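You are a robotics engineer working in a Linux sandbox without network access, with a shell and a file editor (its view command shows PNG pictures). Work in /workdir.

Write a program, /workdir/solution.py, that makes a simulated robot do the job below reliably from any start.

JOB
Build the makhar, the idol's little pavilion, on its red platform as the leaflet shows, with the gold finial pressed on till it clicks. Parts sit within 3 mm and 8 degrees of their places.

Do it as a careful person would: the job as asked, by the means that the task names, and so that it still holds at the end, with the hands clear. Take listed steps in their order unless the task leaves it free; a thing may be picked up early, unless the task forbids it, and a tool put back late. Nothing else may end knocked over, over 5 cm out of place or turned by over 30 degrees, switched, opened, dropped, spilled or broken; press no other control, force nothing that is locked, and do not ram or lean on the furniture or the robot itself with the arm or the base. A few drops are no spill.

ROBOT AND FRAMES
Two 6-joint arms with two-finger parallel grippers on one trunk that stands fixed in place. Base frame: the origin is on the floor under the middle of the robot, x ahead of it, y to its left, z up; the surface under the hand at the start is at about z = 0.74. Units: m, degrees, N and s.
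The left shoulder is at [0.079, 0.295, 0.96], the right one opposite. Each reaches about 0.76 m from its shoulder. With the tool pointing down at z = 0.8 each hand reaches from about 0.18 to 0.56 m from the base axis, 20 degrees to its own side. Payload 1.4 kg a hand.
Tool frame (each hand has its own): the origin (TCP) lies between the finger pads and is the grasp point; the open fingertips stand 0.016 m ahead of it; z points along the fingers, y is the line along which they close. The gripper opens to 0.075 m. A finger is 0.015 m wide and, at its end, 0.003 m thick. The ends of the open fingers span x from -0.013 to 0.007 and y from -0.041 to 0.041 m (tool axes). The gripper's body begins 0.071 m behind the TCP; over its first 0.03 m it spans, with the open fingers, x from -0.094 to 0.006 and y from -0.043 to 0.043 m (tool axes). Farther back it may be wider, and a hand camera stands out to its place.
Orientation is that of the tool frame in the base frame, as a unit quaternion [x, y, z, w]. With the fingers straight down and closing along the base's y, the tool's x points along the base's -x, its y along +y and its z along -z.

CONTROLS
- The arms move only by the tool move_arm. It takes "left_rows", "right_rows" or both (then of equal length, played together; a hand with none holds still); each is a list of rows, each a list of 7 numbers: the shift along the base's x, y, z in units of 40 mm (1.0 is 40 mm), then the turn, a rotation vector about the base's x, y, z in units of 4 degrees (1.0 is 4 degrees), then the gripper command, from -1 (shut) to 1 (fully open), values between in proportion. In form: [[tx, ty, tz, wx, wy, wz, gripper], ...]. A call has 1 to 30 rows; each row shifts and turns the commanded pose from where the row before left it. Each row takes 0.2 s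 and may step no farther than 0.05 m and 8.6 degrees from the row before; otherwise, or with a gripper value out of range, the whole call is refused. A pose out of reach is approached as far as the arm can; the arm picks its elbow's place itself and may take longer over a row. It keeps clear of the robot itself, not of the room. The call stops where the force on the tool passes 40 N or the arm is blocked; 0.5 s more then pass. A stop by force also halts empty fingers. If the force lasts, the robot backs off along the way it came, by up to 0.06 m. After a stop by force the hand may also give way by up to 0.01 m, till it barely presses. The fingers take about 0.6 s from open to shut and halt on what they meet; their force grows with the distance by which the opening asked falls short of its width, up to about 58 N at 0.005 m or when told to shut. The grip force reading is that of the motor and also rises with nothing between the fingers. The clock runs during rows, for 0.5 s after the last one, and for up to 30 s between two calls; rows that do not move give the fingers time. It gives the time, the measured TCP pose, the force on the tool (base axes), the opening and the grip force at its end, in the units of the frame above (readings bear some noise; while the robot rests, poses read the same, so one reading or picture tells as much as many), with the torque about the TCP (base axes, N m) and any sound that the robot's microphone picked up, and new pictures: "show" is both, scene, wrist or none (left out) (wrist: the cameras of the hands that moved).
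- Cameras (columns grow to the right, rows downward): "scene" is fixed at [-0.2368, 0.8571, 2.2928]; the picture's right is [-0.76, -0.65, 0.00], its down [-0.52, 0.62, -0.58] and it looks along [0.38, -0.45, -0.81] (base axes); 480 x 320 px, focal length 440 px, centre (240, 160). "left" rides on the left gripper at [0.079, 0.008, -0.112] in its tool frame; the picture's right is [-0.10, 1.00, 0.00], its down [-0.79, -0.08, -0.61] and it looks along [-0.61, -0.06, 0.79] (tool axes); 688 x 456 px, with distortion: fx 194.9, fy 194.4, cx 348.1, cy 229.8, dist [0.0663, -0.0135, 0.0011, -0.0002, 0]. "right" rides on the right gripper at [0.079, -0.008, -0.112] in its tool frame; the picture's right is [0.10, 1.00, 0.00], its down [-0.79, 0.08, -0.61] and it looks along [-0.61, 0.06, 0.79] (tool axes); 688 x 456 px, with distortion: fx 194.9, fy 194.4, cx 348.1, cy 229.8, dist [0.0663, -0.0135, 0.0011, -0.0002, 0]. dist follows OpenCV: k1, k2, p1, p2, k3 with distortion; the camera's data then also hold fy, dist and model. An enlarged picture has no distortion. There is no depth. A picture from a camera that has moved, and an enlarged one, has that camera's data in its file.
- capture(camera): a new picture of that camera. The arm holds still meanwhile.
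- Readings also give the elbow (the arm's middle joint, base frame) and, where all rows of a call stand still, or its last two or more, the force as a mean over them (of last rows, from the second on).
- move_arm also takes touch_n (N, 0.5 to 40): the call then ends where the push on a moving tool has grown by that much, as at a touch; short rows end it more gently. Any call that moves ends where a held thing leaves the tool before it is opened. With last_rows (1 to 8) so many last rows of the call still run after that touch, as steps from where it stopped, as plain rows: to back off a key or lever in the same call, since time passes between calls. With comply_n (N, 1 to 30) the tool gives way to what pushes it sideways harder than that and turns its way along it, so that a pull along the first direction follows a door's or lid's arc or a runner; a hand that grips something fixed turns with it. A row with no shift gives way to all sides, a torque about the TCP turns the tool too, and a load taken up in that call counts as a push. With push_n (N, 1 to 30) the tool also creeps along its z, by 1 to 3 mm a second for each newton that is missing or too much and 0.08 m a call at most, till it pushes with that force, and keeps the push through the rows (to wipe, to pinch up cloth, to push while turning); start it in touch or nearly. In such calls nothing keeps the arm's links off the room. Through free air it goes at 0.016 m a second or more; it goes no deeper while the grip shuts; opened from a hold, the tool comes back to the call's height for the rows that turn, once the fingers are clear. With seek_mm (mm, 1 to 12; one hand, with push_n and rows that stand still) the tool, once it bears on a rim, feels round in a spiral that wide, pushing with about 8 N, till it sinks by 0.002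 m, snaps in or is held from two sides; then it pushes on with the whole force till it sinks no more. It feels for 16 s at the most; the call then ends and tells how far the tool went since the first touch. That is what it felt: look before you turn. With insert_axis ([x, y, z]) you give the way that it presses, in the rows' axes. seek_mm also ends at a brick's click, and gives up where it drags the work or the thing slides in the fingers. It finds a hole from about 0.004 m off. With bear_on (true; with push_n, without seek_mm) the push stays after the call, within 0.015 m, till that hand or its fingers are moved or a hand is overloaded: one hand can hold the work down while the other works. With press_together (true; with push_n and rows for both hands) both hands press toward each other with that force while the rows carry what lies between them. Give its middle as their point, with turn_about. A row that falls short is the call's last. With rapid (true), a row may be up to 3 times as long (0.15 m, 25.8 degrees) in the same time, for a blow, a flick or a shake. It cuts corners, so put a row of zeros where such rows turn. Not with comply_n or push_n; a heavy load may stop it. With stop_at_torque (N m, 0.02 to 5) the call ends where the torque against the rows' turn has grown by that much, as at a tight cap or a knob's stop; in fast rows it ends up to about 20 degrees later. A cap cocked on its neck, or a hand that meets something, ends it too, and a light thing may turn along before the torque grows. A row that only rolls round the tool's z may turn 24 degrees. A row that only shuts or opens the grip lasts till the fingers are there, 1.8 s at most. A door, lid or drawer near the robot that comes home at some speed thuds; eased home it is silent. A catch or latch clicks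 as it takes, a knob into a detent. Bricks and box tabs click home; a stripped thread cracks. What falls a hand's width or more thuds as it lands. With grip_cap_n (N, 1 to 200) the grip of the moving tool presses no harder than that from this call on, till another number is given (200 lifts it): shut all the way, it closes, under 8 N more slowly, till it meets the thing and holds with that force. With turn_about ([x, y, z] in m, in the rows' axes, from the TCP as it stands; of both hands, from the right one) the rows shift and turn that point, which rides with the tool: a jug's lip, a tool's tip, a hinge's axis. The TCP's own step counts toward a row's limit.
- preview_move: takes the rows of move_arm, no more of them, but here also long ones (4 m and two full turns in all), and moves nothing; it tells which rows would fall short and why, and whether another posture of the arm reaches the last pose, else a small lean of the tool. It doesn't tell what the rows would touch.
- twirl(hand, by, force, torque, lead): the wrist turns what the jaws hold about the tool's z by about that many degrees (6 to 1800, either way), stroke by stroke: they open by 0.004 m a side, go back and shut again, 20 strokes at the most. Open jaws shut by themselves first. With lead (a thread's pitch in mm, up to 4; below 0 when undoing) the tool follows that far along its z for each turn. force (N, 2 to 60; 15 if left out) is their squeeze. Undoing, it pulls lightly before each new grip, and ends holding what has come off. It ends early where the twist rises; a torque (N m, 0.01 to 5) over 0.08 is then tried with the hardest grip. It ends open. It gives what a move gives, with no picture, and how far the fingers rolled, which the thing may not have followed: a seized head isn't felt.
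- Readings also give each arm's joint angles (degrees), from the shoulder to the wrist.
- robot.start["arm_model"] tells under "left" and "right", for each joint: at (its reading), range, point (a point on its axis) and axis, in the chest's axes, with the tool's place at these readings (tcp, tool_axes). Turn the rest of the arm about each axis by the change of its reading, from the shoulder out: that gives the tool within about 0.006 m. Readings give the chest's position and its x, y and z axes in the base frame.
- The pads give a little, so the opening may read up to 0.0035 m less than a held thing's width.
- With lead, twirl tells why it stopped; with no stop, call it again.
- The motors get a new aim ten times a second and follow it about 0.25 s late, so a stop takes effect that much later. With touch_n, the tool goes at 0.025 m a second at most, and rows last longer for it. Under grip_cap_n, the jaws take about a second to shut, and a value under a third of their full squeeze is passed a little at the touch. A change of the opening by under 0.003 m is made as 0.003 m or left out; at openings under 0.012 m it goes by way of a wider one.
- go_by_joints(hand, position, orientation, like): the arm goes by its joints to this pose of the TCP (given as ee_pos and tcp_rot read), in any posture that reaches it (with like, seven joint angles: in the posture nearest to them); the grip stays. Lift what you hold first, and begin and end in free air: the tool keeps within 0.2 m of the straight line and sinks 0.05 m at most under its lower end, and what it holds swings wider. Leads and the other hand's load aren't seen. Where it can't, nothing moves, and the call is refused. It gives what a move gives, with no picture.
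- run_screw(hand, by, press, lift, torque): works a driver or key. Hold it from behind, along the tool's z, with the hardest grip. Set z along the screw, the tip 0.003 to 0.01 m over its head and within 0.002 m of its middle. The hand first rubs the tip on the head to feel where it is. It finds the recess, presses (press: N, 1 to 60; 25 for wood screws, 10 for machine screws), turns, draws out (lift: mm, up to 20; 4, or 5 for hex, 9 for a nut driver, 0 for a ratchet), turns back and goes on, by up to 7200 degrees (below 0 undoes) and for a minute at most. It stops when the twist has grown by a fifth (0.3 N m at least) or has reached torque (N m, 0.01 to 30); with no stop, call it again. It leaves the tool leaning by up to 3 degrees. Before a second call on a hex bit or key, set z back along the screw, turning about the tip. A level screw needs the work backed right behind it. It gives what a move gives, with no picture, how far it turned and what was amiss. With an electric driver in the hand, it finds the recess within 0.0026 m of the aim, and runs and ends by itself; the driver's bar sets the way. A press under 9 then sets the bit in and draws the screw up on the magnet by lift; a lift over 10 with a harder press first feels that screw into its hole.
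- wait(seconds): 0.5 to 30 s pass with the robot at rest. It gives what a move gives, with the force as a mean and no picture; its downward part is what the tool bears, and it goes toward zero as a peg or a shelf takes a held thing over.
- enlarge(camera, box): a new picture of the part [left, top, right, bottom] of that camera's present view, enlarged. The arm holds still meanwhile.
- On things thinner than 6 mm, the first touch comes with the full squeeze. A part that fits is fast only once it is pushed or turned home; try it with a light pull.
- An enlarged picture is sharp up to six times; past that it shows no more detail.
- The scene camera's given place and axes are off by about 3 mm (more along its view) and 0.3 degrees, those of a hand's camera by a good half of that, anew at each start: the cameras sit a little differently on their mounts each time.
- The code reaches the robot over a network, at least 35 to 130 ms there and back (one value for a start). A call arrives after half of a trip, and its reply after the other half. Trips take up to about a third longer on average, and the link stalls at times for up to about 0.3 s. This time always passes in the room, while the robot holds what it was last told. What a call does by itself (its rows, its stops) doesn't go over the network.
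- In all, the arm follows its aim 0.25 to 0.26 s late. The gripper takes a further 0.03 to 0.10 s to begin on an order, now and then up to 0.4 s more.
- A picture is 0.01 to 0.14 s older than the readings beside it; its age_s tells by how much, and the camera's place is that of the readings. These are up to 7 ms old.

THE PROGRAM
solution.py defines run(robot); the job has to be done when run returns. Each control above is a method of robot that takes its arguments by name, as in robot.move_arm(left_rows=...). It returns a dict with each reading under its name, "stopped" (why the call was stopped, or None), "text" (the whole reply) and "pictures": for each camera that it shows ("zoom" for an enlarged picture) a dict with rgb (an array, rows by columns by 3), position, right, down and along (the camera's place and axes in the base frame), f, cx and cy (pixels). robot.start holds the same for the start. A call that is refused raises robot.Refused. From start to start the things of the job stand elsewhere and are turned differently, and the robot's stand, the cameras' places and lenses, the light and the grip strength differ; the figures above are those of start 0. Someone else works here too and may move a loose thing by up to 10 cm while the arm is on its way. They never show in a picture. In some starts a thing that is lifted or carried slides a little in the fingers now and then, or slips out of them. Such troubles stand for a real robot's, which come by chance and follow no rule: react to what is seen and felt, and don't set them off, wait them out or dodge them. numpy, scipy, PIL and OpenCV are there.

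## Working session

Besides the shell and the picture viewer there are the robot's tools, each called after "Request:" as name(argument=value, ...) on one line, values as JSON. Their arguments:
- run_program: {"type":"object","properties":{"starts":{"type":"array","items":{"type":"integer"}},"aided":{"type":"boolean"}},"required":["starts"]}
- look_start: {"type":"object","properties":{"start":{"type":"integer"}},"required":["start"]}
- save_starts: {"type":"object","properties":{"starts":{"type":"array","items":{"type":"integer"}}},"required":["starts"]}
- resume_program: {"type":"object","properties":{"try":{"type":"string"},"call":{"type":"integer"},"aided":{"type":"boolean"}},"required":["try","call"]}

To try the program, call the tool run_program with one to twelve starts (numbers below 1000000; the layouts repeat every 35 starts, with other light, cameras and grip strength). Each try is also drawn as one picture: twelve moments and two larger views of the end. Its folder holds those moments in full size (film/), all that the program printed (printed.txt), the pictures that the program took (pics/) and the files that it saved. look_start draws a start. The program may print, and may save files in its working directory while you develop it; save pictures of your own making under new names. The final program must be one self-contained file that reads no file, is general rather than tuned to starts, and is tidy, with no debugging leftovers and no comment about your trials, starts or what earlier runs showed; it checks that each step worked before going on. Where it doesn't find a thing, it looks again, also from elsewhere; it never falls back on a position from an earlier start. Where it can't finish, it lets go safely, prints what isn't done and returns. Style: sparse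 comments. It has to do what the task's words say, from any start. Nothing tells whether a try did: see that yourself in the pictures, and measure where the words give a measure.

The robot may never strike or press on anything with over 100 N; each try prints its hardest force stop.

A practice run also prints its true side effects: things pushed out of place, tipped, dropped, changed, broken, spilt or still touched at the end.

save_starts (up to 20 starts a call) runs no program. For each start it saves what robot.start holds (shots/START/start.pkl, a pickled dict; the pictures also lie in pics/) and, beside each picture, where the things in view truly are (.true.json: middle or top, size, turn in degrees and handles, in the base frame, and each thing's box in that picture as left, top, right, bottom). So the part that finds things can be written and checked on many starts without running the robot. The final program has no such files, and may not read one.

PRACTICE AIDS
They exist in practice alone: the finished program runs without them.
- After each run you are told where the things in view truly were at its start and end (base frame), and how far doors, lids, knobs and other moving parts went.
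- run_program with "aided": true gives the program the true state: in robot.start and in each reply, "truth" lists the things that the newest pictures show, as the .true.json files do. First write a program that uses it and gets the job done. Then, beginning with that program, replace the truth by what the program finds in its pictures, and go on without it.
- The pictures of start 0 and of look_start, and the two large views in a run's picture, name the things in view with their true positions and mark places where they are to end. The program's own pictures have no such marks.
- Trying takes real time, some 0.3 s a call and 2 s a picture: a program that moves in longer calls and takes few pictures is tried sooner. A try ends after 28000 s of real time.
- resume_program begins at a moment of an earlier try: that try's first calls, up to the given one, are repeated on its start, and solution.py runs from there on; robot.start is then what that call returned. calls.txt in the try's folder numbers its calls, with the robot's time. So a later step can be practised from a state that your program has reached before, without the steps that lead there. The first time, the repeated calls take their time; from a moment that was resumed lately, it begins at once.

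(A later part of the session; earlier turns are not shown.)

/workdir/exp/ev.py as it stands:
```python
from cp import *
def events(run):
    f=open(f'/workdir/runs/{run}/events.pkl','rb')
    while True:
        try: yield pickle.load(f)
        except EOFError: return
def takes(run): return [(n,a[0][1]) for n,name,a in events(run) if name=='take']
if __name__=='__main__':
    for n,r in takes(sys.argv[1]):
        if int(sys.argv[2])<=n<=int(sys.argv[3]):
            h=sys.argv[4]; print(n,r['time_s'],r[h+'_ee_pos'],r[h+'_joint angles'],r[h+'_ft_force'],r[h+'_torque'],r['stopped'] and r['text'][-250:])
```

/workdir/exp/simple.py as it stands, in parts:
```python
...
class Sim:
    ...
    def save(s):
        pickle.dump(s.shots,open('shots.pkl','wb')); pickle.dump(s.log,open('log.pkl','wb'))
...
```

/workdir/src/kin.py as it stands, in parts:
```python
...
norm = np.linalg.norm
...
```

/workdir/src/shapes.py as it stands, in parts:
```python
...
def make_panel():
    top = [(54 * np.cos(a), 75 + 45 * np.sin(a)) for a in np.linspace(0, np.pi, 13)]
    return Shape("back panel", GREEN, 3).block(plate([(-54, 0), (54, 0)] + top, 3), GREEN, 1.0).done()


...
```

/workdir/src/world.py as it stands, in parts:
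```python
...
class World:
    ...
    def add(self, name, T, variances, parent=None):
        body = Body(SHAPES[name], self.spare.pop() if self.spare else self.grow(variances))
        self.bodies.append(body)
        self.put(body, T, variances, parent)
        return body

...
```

View /tmp/a.png

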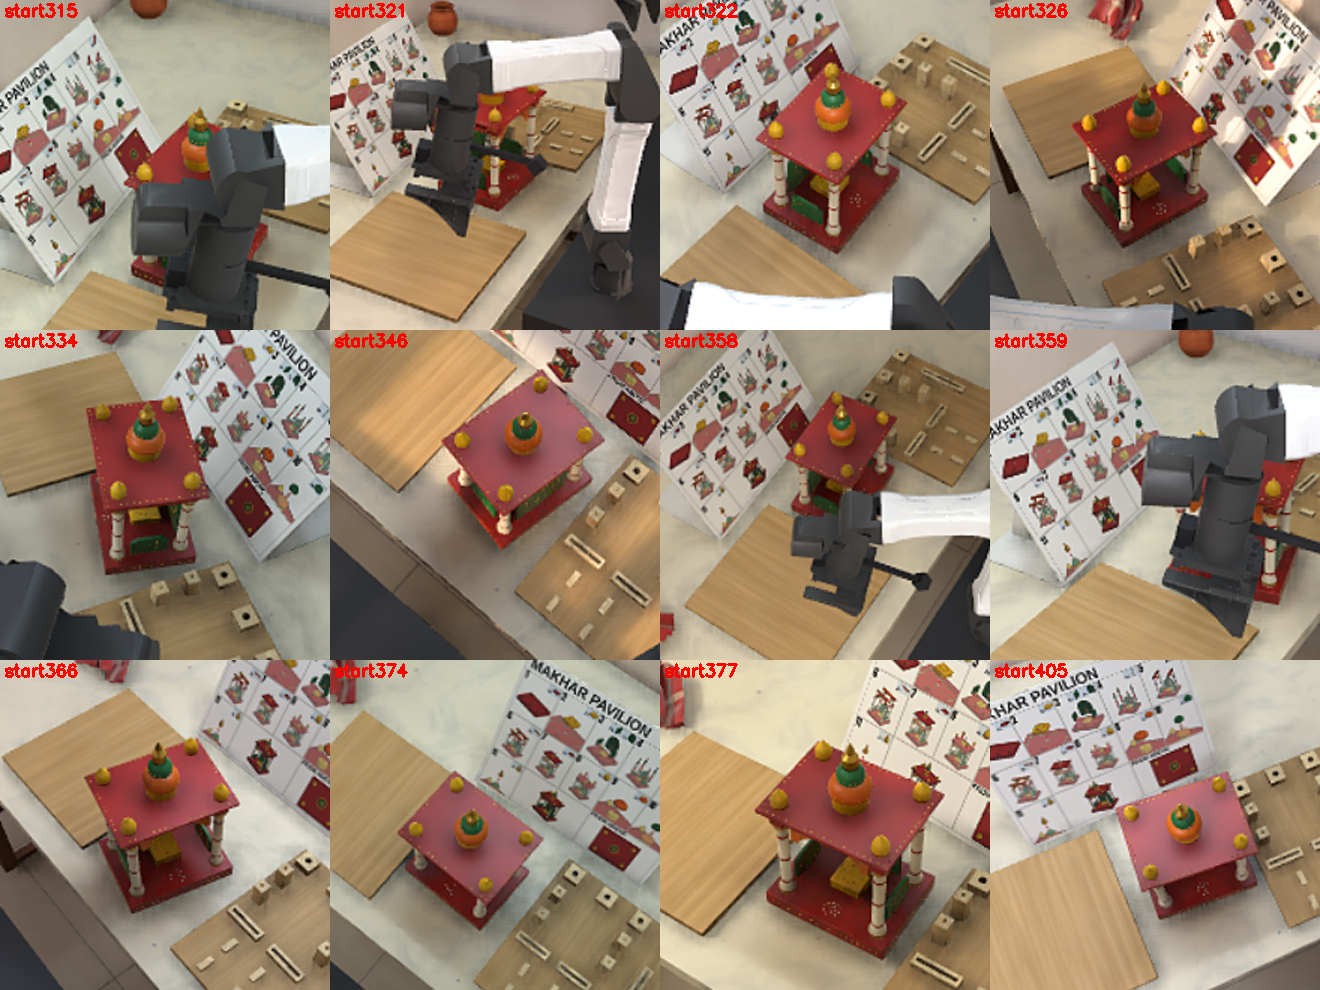

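```bash
cd /workdir && export PYTHONPATH=exp:src:$PYTHONPATH; cat > exp/odd_looks.py <<'E'
from ev import *
import re,bisect
rows=[]
for d in sorted(glob.glob('/workdir/runs/0[2-5]*_start*/events.pkl')):
    run=d.split('/')[-2]
    if run[:3] not in ('022','023','027','030','038','054'): continue
    try: tk=takes(run)
    except Exception as e: continue
    ns=[n for n,_ in tk]; built=False; seen=set()
    for l in open(d.replace('events.pkl','out.txt')):
        built|=' PLACED seat' in l
        m=re.match(r'(\d+) LOOK (left|right) (.*) share (\S+) n (\d+) q (\S+) s (\d+) \[(.*)\] ?(\S*) ',l)
        if not(m and built) or m[3] in ('back panel',) or float(m[4])<.4: continue
        n=int(m[1]); k=bisect.bisect_right(ns,n)-1; r=tk[k][1]; h=m[2]
        if (k,h) in seen: continue
        seen.add((k,h)); a=r[h+'_joint angles']; v=np.array(m[8].split(),float)
        moved_=abs(np.array(a)-tk[k-1][1][h+'_joint angles']).max()
        rows.append((a[3],a[4],moved_,norm(v[:3]),abs(v[2]),m[9]=='MISS',int(run.split('start')[1]),int(run[:3]),n,norm(r[h+'_ft_force'])))
R=np.array(rows,float); np.save('/tmp/odd.npy',R); odd=(R[:,4]>5)|(R[:,5]>0)
print(len(R),odd.sum())
for lo,hi in ((0,28),(28,34),(34,40),(40,46),(46,55),(55,70),(70,180)):
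    s=(R[:,0]>=lo)&(R[:,0]<hi); print('elbow',lo,hi,[f'{(odd&s&t).sum()}/{(s&t).sum()}' for t in (R[:,1]<60,(R[:,1]>=60)&(R[:,1]<78),R[:,1]>=78)],'moved/still',[f'{(odd&s&t).sum()}/{(s&t).sum()}' for t in (R[:,2]>1,R[:,2]<=1)])
E
timeout 560 python exp/odd_looks.py
```

```text
12755 248
elbow 0 28 ['0/1', '1/4', '0/3'] moved/still ['1/3', '0/5']
elbow 28 34 ['0/4', '2/13', '1/3'] moved/still ['2/13', '1/7']
elbow 34 40 ['2/35', '0/25', '1/14'] moved/still ['3/55', '0/19']
elbow 40 46 ['0/46', '6/89', '1/30'] moved/still ['1/106', '6/59']
elbow 46 55 ['2/219', '1/367', '0/38'] moved/still ['3/377', '0/247']
elbow 55 70 ['11/1387', '12/969', '5/167'] moved/still ['21/1541', '7/982']
elbow 70 180 ['126/8122', '70/1105', '7/114'] moved/still ['181/6029', '22/3312']
```

```bash
cd /workdir && ls && wc -l src/*.py solution.py && cmp solution.py keep/solution056.py && echo same
```

```text
exp
keep
pics
runs
shots
solution.py
src
start0
tools
   227 src/arms.py
   334 src/eyes.py
   515 src/job.py
   104 src/kin.py
   232 src/plans.py
   317 src/reach.py
   295 src/shapes.py
   251 src/sight.py
   313 src/world.py
  2545 solution.py
  5133 total
same
```

```bash
cd /workdir && cat src/job.py
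```

```text
from plans import *


def drawn_back(T, distance=FAR):
    return shifted(T, -distance * T[:3, 2])


def aligned(shape, T, like):
    """The pose T, turned by the symmetry that brings it nearest to `like`."""
    if shape.round:
        x = like[:3, 0] @ T[:3, :3]
        return T @ pose(yaw=np.arctan2(x[1], x[0]))
    turned = T @ symmetries(shape)
    return turned[(turned[:, :3, :3] * like[:3, :3]).sum((1, 2)).argmax()]


def offset(shape, T, wanted):
    """How far a pose is from the wanted one, in mm and degrees."""
    d = difference(wanted, wanted[:3, 3], aligned(shape, T, wanted))
    return np.array([norm(d[:3]) / MM, deg(norm(d[3:]))])


class Builder:
    def __init__(self, robot):
        self.world = World()
        self.arms = Arms(robot, self.world)
        self.eyes, self.planner = Eyes(self.arms), Planner(self.world)
        self.hands = list(self.world.hands.values())
        self.goals = [Goal(name, at, *rest) for name, places, *rest in STEPS for at in places]
        self.spots = []  # places of the platform for which the reach was checked

    @property
    def platform(self):
        for body in self.world.named("platform"):
            return body
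        raise Trouble("the platform wasn't found")

    @property
    def clicked(self):
        """Whether the catch was heard to take, and not to let go since."""
        return any(sound in self.arms.heard.split("pop")[-1] for sound in ("snap", "click"))

    def goals_for(self, name):
        return [goal for goal in self.goals if goal.name == name]

    def guides(self, goal):
        """The bodies that a part goes on to, and where it meets them in the platform's frame."""
        if goal.local[2, 3] < 0.1:
            return [(self.platform, np.zeros(3))]
        if goal.local[2, 3] > 0.22:
            return [(g.part, g.local[:3, 3]) for g in self.goals_for("roof")]
        return [(g.part, g.local[:3, 3]) for g in self.goals_for("pillar")
                if (abs(apply(inv(goal.local), g.local[:3, 3])) < SHAPES[goal.name].hi)[:2].all()]

    def seat(self, goal):
        """Where a part belongs, given how its pins really stand."""
        T, height = self.platform.T, goal.local[2, 3] + goal.depth
        lean = [apply(body.T, (height - foot[2]) * UP) - apply(T, [*foot[:2], height]) for body, foot in self.guides(goal)]
        return shifted(T @ goal.local, np.mean(lean, 0) * [1, 1, 0])

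    def sits(self, part, goal):
        return not part.misses and (offset(part.shape, part.T, self.seat(goal)) < (3 + goal.proud / MM, 7)).all()

    def pick(self, part, move):
        hand, arms, world = self.world.hands[move.hand], self.arms, self.world
        grasp, giver = inv(move.T) @ move.tool, part.parent if part.parent in self.hands else None

        def target():
            return aligned(part.shape, part.T, move.T) @ grasp

        note("PICK", part.name, hand.name, move.site.kind, move.tool[:3, 3], "lean %.0f" % deg(np.arccos(-move.tool[2, 2])), "grasp", grasp[:3, 3] / MM, grasp[:3, 2])  # dev
        hand.jaw = arms.roomy(hand, target(), part, move.opening)
        arms.go(hand, drawn_back(target(), max(FAR, arms.stand_off(hand, target(), part))), target())
        try:
            for k, distance in enumerate((0.018, 0, 0)):
                if k == 2 and arms.miss(hand, target()).max() < 0.004:
                    break
                if self.eyes.look(hand, part) is False and not giver:
                    raise Trouble(f"the {part.name} isn't where it was")
                if part.parent is None:
                    world.rest(part)
                if not giver and (offset(part.shape, part.T, move.T) > (9, 15)).any():
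                    raise Trouble(f"the {part.name} has moved")
                if k == 1:
                    arms.settle(hand, drawn_back(target(), 0.018), (2.5, 3), tries=2)
                arms.step(hand, drawn_back(target(), distance))
            if arms.miss(hand, target()).max() < 0.008:
                arms.settle(hand, target(), (1.3, 1.5), tries=3)
                arms.settle(hand, target(), (3, 3), tries=1)
            if arms.miss(hand, target()).max() > 0.004:
                raise Trouble(f"the fingers don't get round the {part.name}")
            arms.grip(hand, 0)
            note("WIDTH %.1f for %.1f" % (hand.width / MM, move.width / MM))  # dev
            if not -0.005 < hand.width - move.width < 0.003 or hand.width < 0.003:
                raise Trouble(f"the grip on the {part.name} failed")
        except Trouble:
            world.shake(part, 2)
            hand.drag = np.zeros(6)
            self.back_off(hand, part, move.opening)
            raise
        T = aligned(part.shape, part.T, move.T)
        world.clamp(part, hand, apply(T, move.contact), T[:3, :3] @ move.axis)
        if giver:
            giver.load = None
            self.back_off(giver, part, giver.width + 0.014)
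        elif move.site.rise:
            arms.slide(hand, shifted(hand.T, move.site.rise * UP))
        world.shake(part, 0.7)
        self.eyes.look(hand, part)
        note("HELD", offset(part.shape, part.local, inv(grasp)), "width %.1f" % (hand.width / MM))  # dev
        if gaps(carry(tool_balls(hand.width), hand.T), [(part.shape, part.T)], floor=0).min() > 0.003:
            self.let_go(hand)
            raise Trouble(f"the {part.name} stayed behind")

    def back_off(self, hand, part, opening):
        self.arms.grip(hand, self.arms.roomy(hand, hand.T, part, opening))
        self.arms.slide(hand, drawn_back(hand.T, self.arms.stand_off(hand, hand.T, part)))

    def let_go(self, hand, parent=None):
        self.arms.relax(hand)
        part, hand.load = hand.load, None
        self.world.attach(part, parent)
        self.world.loosen(part, loose(1.5, 3))
        self.back_off(hand, part, hand.width + 0.014)

    def lower(self, hand, tool_at, height, forces=(2.5,)):
        """Goes down from a height till the part bears. Returns how far that was above the pose `tool_at(0)`."""
        def above():
            return hand.T[2, 3] - tool_at(0)[2, 3]

        while height > 0:
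            height = min(above(), height - 0.016 if height > 0.021 else 0.004 if height > 0.009 else -0.001)
            self.arms.step(hand, tool_at(height), touching=True)
            for force in forces:
                if above() > max(height + 0.004 * (height > 0), 0.0006 * force - MM):
                    self.arms.bear(hand, tool_at(above() - MM), force, 0.5)
            if above() > height + 0.005:
                break
        return above()

    def put_down(self, hand, move):
        part = hand.load

        def tool_at(height):
            return shifted(aligned(part.shape, move.T, move.tool @ part.local), height * UP) @ inv(part.local)

        note("DOWN", part.name, hand.name, move.T[:3, 3], move.T[:3, 2])  # dev
        self.arms.go(hand, tool_at(move.site.rise), move.tool, drawn_back(move.tool))
        self.world.shake(part, 0.5)
        for body in (self.platform, part):
            self.eyes.look(hand, body)
        self.lower(hand, tool_at, move.site.rise)
        self.let_go(hand)
        self.eyes.look(hand, part)
        self.world.rest(part)

    def post_observer(self, hand, bodies, tools, unlike=()):
        """Brings the other hand's camera to where it can watch this hand work at some poses."""
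        observer, now = self.world.other(hand), hand.T
        hand.T = tools[0]
        swept = self.arms.balls(hand, np.array([*tools, now])) + [0, 0, 0, 0.009]
        T = self.eyes.viewpoint(observer, bodies, 30, [hand.camera[:3, 3], *unlike], keep_off=swept)[1]
        hand.T = now
        note("OBSERVER", None if T is None else T[:3, 3])  # dev
        self.eyes.visit(observer, T)

    def watch(self, hand, bodies):
        for watcher in (hand, self.world.other(hand)):
            for body in bodies:
                self.eyes.look(watcher, body)
        if self.platform.doubtful:
            raise Trouble("the platform isn't where it was")

    def insert(self, hand, goal, move):
        part, arms, world = hand.load, self.arms, self.world
        guides, tried = [body for body, _ in self.guides(goal)], []

        def tool_at(height):
            T = aligned(part.shape, self.seat(goal), move.tool @ part.local)
            return shifted(T, height * self.platform.T[:3, 2]) @ inv(part.local)

        note("INSERT", part.name, hand.name, goal.local[:3, 3], "lean %.0f" % deg(np.arccos(-move.tool[2, 2])), deg(joints(hand.root, move.tool)))  # dev
        tools = [tool_at(goal.depth + 0.005), tool_at(goal.depth + 0.04), tool_at(0), drawn_back(tool_at(0))]
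        self.post_observer(hand, [part] + guides, tools)
        if self.eyes.look(world.other(hand), self.platform) is False:
            raise Trouble("the platform isn't where it was")
        arms.go(hand, tool_at(goal.depth + 0.018))
        for attempt in range(6):
            if attempt % 2 == 0:
                self.post_observer(hand, [part] + guides, tools, tried)
                tried.append(world.other(hand).camera[:3, 3])
            world.shake(part, 0.5)
            self.watch(hand, guides + [part])
            stretched = hand.joints_for(tool_at(goal.depth + 0.004), 2)[2] < rad(20)
            if stretched or part.misses > 1 or norm(rotvec(tool_at(0)[:3, :3].T @ move.tool[:3, :3])) > rad(8):
                raise Trouble(f"the {part.name} has shifted in the fingers")
            try:
                if self.enter(hand, goal, guides, tool_at):
                    break
            except Trouble:
                arms.slide(hand, tool_at(goal.depth + 0.01), touching=True)
                raise
            arms.slide(hand, tool_at(goal.depth + 0.004), touching=True)
        else:
            raise Trouble(f"the {part.name} won't go in")
        note("SEATED", difference(hand.T, part.T[:3, 3], tool_at(0)) * np.repeat([-1000, -57.3], 3))  # dev
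        self.let_go(hand, self.platform)
        self.verify(hand, part, goal)

    def enter(self, hand, goal, guides, tool_at):
        """Lines the held part up over its place and lets it down. Returns whether it went all the way."""
        part, arms = hand.load, self.arms
        ends = [way * 0.85 * part.shape.hi[0] * (not part.shape.round and part.name != "seat") * X for way in (-1, 1)]

        def above():
            return part.T[2, 3] - self.seat(goal)[2, 3]

        far = arms.miss(hand, tool_at(goal.depth + 0.004)).max() > 0.008
        arms.settle(hand, tool_at(goal.depth + 0.004), (goal.slack, 1.8), apply(part.local, ends))
        if far:
            self.watch(hand, guides[:2] + [part])
            arms.settle(hand, tool_at(goal.depth + 0.004), (goal.slack, 1.8), apply(part.local, ends))
        note("HOVER", difference(hand.T, part.T[:3, 3], tool_at(goal.depth)) * np.repeat([-1000, -57.3], 3), "sd", np.sqrt(np.diag(self.world.spread(part, guides[0], part.T[:3, 3])))[:3] / MM)  # dev
        if part.name == "finial":
            arms.heard = ""
        arms.step(hand, tool_at(goal.depth - 0.006), touching=True)
        for force in (1.5, 2, 2.5, 4) if len(guides) == 1 else (2, 2.5):
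            if above() > goal.depth - 0.0045:
                back = np.clip((self.seat(goal) - part.T)[:3, 3] * [0.5, 0.5, 0], -MM, MM)
                arms.step(hand, shifted(tool_at(above() - MM), back), touching=True)
            if above() > goal.depth - 0.0045:
                arms.bear(hand, tool_at(above() - MM), force, 0.6)
        note("ENTRY", difference(hand.T, part.T[:3, 3], tool_at(goal.depth)) * np.repeat([-1000, -57.3], 3))  # dev
        if above() < goal.depth - 0.0045:
            self.lower(hand, tool_at, above(), (2.5, 5))
        if above() >= 0.003 + goal.proud: note("BLOCKED %.1f of %.1f" % (above() / MM, goal.depth / MM))  # dev
        return above() < 0.003 + goal.proud

    def verify(self, hand, part, goal):
        """Checks that a part that was let go sits in its place, if need be from more sides."""
        goal.part, part.placed = None, False
        self.watch(hand, [self.platform, part])
        for _ in range(2):
            if not self.sits(part, goal):
                self.world.shake(part, 1.5)
                watcher = self.eyes.approach(part, 25)
                for body in dict.fromkeys([self.platform, *dict(self.guides(goal)), part]):
                    self.eyes.look(watcher, body)
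        note("PLACED", part.name, offset(part.shape, part.local, goal.local), difference(goal.local, goal.local[:3, 3], aligned(part.shape, part.local, goal.local)) * np.repeat([1000, 57.3], 3), part.misses)  # dev
        if not self.sits(part, goal) and not (goal.proud and self.clicked):
            raise Trouble(f"the {part.name} doesn't sit right")
        goal.part, part.placed = part, True

    def press(self, goal):
        """Takes a new hold of the finial and presses it down, harder and harder, till it clicks."""
        part, move = goal.part, self.planner.pressing(goal.part)
        if move is None:
            raise Trouble(f"the {goal.name} is out of reach")
        hand = self.world.hands[move.hand]

        def home():
            return aligned(part.shape, self.seat(goal), part.T) @ inv(part.local)

        hand.shunned.append(move.tool)
        self.pick(part, move)
        try:
            for force in range(6, 34, 3):
                self.arms.bear(hand, home(), force)
                if self.clicked or self.arms.miss(hand, home())[0] > 0.008:
                    break
            for force in (0.5 * force, 2):
                self.arms.bear(hand, home(), force)
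        finally:
            note("CLICK", self.clicked)  # dev
            self.let_go(hand, self.platform)
        self.verify(hand, part, goal)

    def straighten(self, goal):
        """Nudges a panel upright that leans in its slot."""
        panel, arms = goal.part, self.arms
        for attempt in range(5):
            self.eyes.confirm(self.eyes.approach(panel, 50), [self.platform, panel])
            sides = symmetries(panel.shape)
            leans = deg((self.seat(goal) @ sides)[:, :3, 1] @ panel.T[:3, 2])
            note("LEAN %.1f" % leans[0], "foot %.1f" % ((inv(self.seat(goal)) @ panel.T)[1, 3] / MM), panel.misses)  # dev
            if not self.sits(panel, goal):
                self.verify(self.hands[0], panel, goal)
                continue
            move = leans.max() > 1.2 + 0.25 * attempt and self.planner.nudging(panel, self.seat(goal) @ sides[leans.argmax()])
            if not move:
                return
            self.checkpoint("nudge")  # dev
            hand = self.world.hands[move.hand]

            def beside(distance):
                return self.seat(goal) @ sides[leans.argmax()] @ pose(distance * Y) @ inv(move.T) @ move.tool

            hand.jaw = 0
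            arms.go(hand, drawn_back(beside(0.02)), move.tool)
            self.watch(hand, [self.platform, panel])
            arms.slide(hand, beside(0.02))
            arms.settle(hand, beside(0.014), (2, 1.5), tries=3)
            for _ in range(3):
                if gaps(carry(tool_balls(0.0), hand.T), [(panel.shape, self.seat(goal))]).min() > 0.0017:
                    arms.step(hand, beside(0.0005), pace=0.0005)
            arms.step(hand, beside(0.02), touching=True, pace=0.004)
            arms.slide(hand, drawn_back(hand.T, arms.stand_off(hand, hand.T, panel)))

    def make_room(self):
        """Slides the platform a few centimetres, by its peg or the seat on it, if a part couldn't be reached otherwise."""
        platform, arms, seat = self.platform, self.arms, self.goals[0].part
        if self.spots and norm(platform.centre - self.spots[-1]) < 0.012:
            return
        self.spots.append(platform.centre)
        leg = self.planner.towing([goal for goal in self.goals if not goal.part], platform, seat or platform, self.spots[0])
        note("REHEARSE", [(g.name[:3], round(float(c), 1)) for g, c in self.planner.now.items() if c > 2], leg and (leg[1].T - leg[0].T)[:3, 3])  # dev
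        if leg is None:
            return
        hand, shift, handle = self.world.hands[leg[0].hand], (leg[1].T - leg[0].T)[:3, 3], seat or platform
        on_platform = inv(platform.T) @ handle.T
        self.spots.append(platform.centre + shift)
        arms.park(self.world.other(hand))
        self.goals[0].part, handle.placed = None, False
        try:
            self.pick(handle, leg[0])
            target = shifted(hand.T, shift)
            for force in range(2, 11):
                way = (target - hand.T)[:3, 3] * [1, 1, 0]
                if way @ unit(shift) > 0.002:
                    arms.bear(hand, shifted(target, -unit(way) * max(norm(way) - 0.045, 0)), force, way=unit(way))
        finally:
            if hand.load:
                with suppress(Trouble):
                    self.let_go(hand)
            T = handle.T @ inv(on_platform)
            self.world.put(platform, pose([*T[:2, 3], TABLE], yaw=np.arctan2(T[1, 0], T[0, 0])), loose([5, 5, 0.2], [0.1, 0.1, 4]))
        self.eyes.look(hand, platform)
        self.eyes.confirm(self.eyes.approach(platform), {platform, handle})

    def roll_clear(self, name):
        """Rolls parts that lie too close to an edge for a finger away from it, between the open fingertips."""
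        for part in [b for b in self.world.named(name) if b.parent is None and not b.misses]:
            move = self.planner.rolling(part)
            if move:
                hand = self.world.hands[move.hand]
                hand.jaw = move.opening
                hand.shunned.append(move.tool)
                note("ROLL", name, hand.name, self.planner.roomier(part) / MM, move.tool[:3, 3], move.tool[:3, 2], (move.T - part.T)[2, 3] / MM)  # dev
                self.arms.go(hand, drawn_back(move.tool), move.tool)
                before = part.centre
                if self.eyes.look(hand, part) and norm(part.centre - before) < 0.009:
                    self.arms.slide(hand, shifted(move.tool, part.centre - before))
                    self.arms.settle(hand, shifted(move.tool, part.centre - before), (2, 1.5), tries=3)
                    shift = self.planner.roomier(part)
                    self.arms.slide(hand, shifted(move.tool, part.centre - before + shift + 0.0035 * unit(shift)), touching=True)
                    self.world.put(part, shifted(part.T, shift), loose([4, 4, 1], [5, 5, 15]))
                    self.back_off(hand, part, move.opening)
                    self.eyes.inspect(part)

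    def checkpoint(self, *words):  # dev
        pass  # dev

    def advance(self, goal, patience):
        """Takes the next step towards filling a goal."""
        target = self.planner.target(goal, self.platform.T)
        hand = next((h for h in self.hands if h.load), None)
        if hand:
            part = hand.load
            move = self.planner.aside(hand) if part.misses > 1 else self.planner.from_hand(hand, target, patience)
        else:
            parts = [b for b in self.world.named(goal.name) if not b.placed and not b.misses]
            parts = [b for b in parts if self.platform in self.world.under(b.centre)] or parts
            for part in parts:
                if self.sits(part, goal):
                    self.world.attach(part, self.platform)
                    return self.verify(self.eyes.approach(part, 25), part, goal)
            plans = [(*self.planner.from_rest(part, target), part) for part in parts]
            _, move, part = min(plans, key=lambda plan: plan[0], default=(0, None, None))
            note("PLAN", goal.name, [round(float(p[0]), 1) for p in plans])  # dev
        if move is None:
            if not hand:
                self.roll_clear(goal.name)
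            raise Trouble(f"no {goal.name} can be brought to its place")
        try:
            if not hand:
                self.pick(part, move)
            elif move.site.kind == "air":
                self.arms.go(hand, move.site.giver[1])
                self.pick(part, move)
            elif move.site.kind == "table":
                self.put_down(hand, move)
            else:
                self.insert(hand, goal, move)
        except Trouble:
            self.world.hands[move.hand].shunned.append(move.tool)
            raise

    def recover(self, name):
        """Brings what is known up to date after a step has failed."""
        world = self.world
        for hand in filter(self.arms.slipped, self.hands):
            part, hand.held = hand.load, hand.width
            part.misses, part.views = 2, []
            if hand.width < 0.003:
                fall = apply(part.T, part.shape.corners)[:, 2].min() - world.ground(part.centre, part)
                places = [T for T in map(self.seat, self.goals_for(part.name)) if norm((T - part.T)[:2, 3]) < 0.015]
                world.put(part, places[0] if places else shifted(part.T, -fall * UP), loose(5, 5))
                part.hits, part.misses, hand.load = 0, 1, None
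        for hand in self.hands:
            hand.astray |= abs(hand.drag).max() > rad(1.5)
            if hand.load and hand.load.misses > 1:
                self.eyes.relocate(hand.load)
        for _ in range(2):
            for body in world.named("platform", name):
                if (body.misses or body.hits < 2) and not body.doubtful and not body.placed:
                    self.eyes.look(self.eyes.approach(body), body)
            self.eyes.take_stock("platform", name)

    def attempt(self, name, action, *arguments):
        try:
            action(*arguments)
        except Trouble as trouble:
            note("TROUBLE", trouble)  # dev
            self.recover(name)

    def fill(self, goal):
        if goal.part is None: self.checkpoint(goal.name)  # dev
        for hand in self.hands:
            hand.shunned = []
        for k in range(12):
            if k > 2 and goal.part is None and all(b.placed for b in self.world.named(goal.name)):
                raise Trouble(f"the {goal.name} wasn't found")
            self.planner.ease = 0.003 * ramp(k, 1, 7)
            if goal.part is None:
                self.attempt(goal.name, self.advance, goal, 0.4 * k)
            elif goal.proud and not self.clicked:
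                self.attempt(goal.name, self.press, goal)
            else:
                return
        raise Trouble(f"the {goal.name} " + ("didn't click" if goal.part else "couldn't be put in place"))

    def build(self):
        if not self.world.bodies: self.eyes.take_stock(*KIT)  # dev
        # final: self.eyes.take_stock(*KIT)
        order, racked = [step[0] for step in STEPS], [place[0] for place in RACK_PLACES]
        self.goals.sort(key=lambda g: (order.index(g.name), (self.platform.T @ g.local)[:2, 3] @ [-1, -0.3 if g.name in racked else 0.3]))
        if not self.goals[0].part: self.checkpoint("room")  # dev
        self.attempt("platform", self.make_room)
        self.attempt("finial", self.roll_clear, "finial")
        for name in order:
            if all(g.part for g in self.goals_for(name)) and name != "finial": continue  # dev
            self.attempt("platform", self.make_room)
            for goal in self.goals_for("seat") + self.goals_for(name):
                self.fill(goal)
            for panel in self.goals_for("back panel") * (name in ("back panel", "pillar", "beam", "finial")):
                self.attempt(panel.name, self.straighten, panel)
                self.fill(panel)
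        for goal in self.astray():
            if goal.name not in ("seat", "corner dome", "finial"):
                raise Trouble(f"the {goal.name} no longer sits right")
            self.recover(goal.name)
            self.fill(goal)
        self.fill(self.goals[-1])

    def astray(self):
        """Looks the finished pavilion over till each part was seen. Returns the goals whose parts are no longer in place."""
        unseen = self.goals
        for elevation in (30, 15, 40, 20, 30):
            if unseen:
                hand = self.eyes.approach(unseen[len(unseen) // 2].part, elevation, 0.27)
                self.eyes.look(hand, self.platform)
                seen = [goal for goal in unseen if self.eyes.look(hand, goal.part)]
                unseen = [goal for goal in unseen if goal not in seen or not self.sits(goal.part, goal)]
                note("FINAL", [(g.name, g.part.misses, offset(g.part.shape, g.part.T, self.seat(g))) for g in unseen])  # dev
        lost = [goal for goal in unseen if not self.sits(goal.part, goal)]
        for goal in lost:
            goal.part.placed, goal.part = False, None
        return lost

    def set_down(self, hand):
        """Lets the held part down just where it is."""
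        start = hand.T
        height = (carry(self.arms.on_tool(hand), start) @ [0, 0, 1, -1]).min() - TABLE
        with suppress(Trouble):
            self.lower(hand, lambda above: shifted(start, (above - height) * UP), height)
        self.let_go(hand)

    def leave(self):
        """Puts down what is still held and takes the hands away."""
        self.planner.ease = 0.003
        for last in (False, False, False, True):
            for hand in self.hands:
                hand.load = None if hand.width < 0.003 else hand.load
                with suppress(Trouble):
                    move = hand.load and not last and self.planner.aside(hand)
                    if move:
                        hand.shunned.append(move.tool)
                        self.put_down(hand, move)
                    elif hand.load:
                        self.eyes.visit(hand, self.arms.rest_pose(hand))
                        self.set_down(hand)
                    self.arms.park(hand)

    def run(self):
        try:
            self.build()
            print("Finished: every part is in its place and the finial clicked.")
        except Exception as trouble:
            print(f"Not finished: {trouble}. Not in place: {[goal.name for goal in self.goals if not goal.part]}")
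            import traceback; note("GAVE UP" if isinstance(trouble, Trouble) else "CRASH " + traceback.format_exc())  # dev
        self.leave()


def run(robot):
    Builder(robot).run()
```

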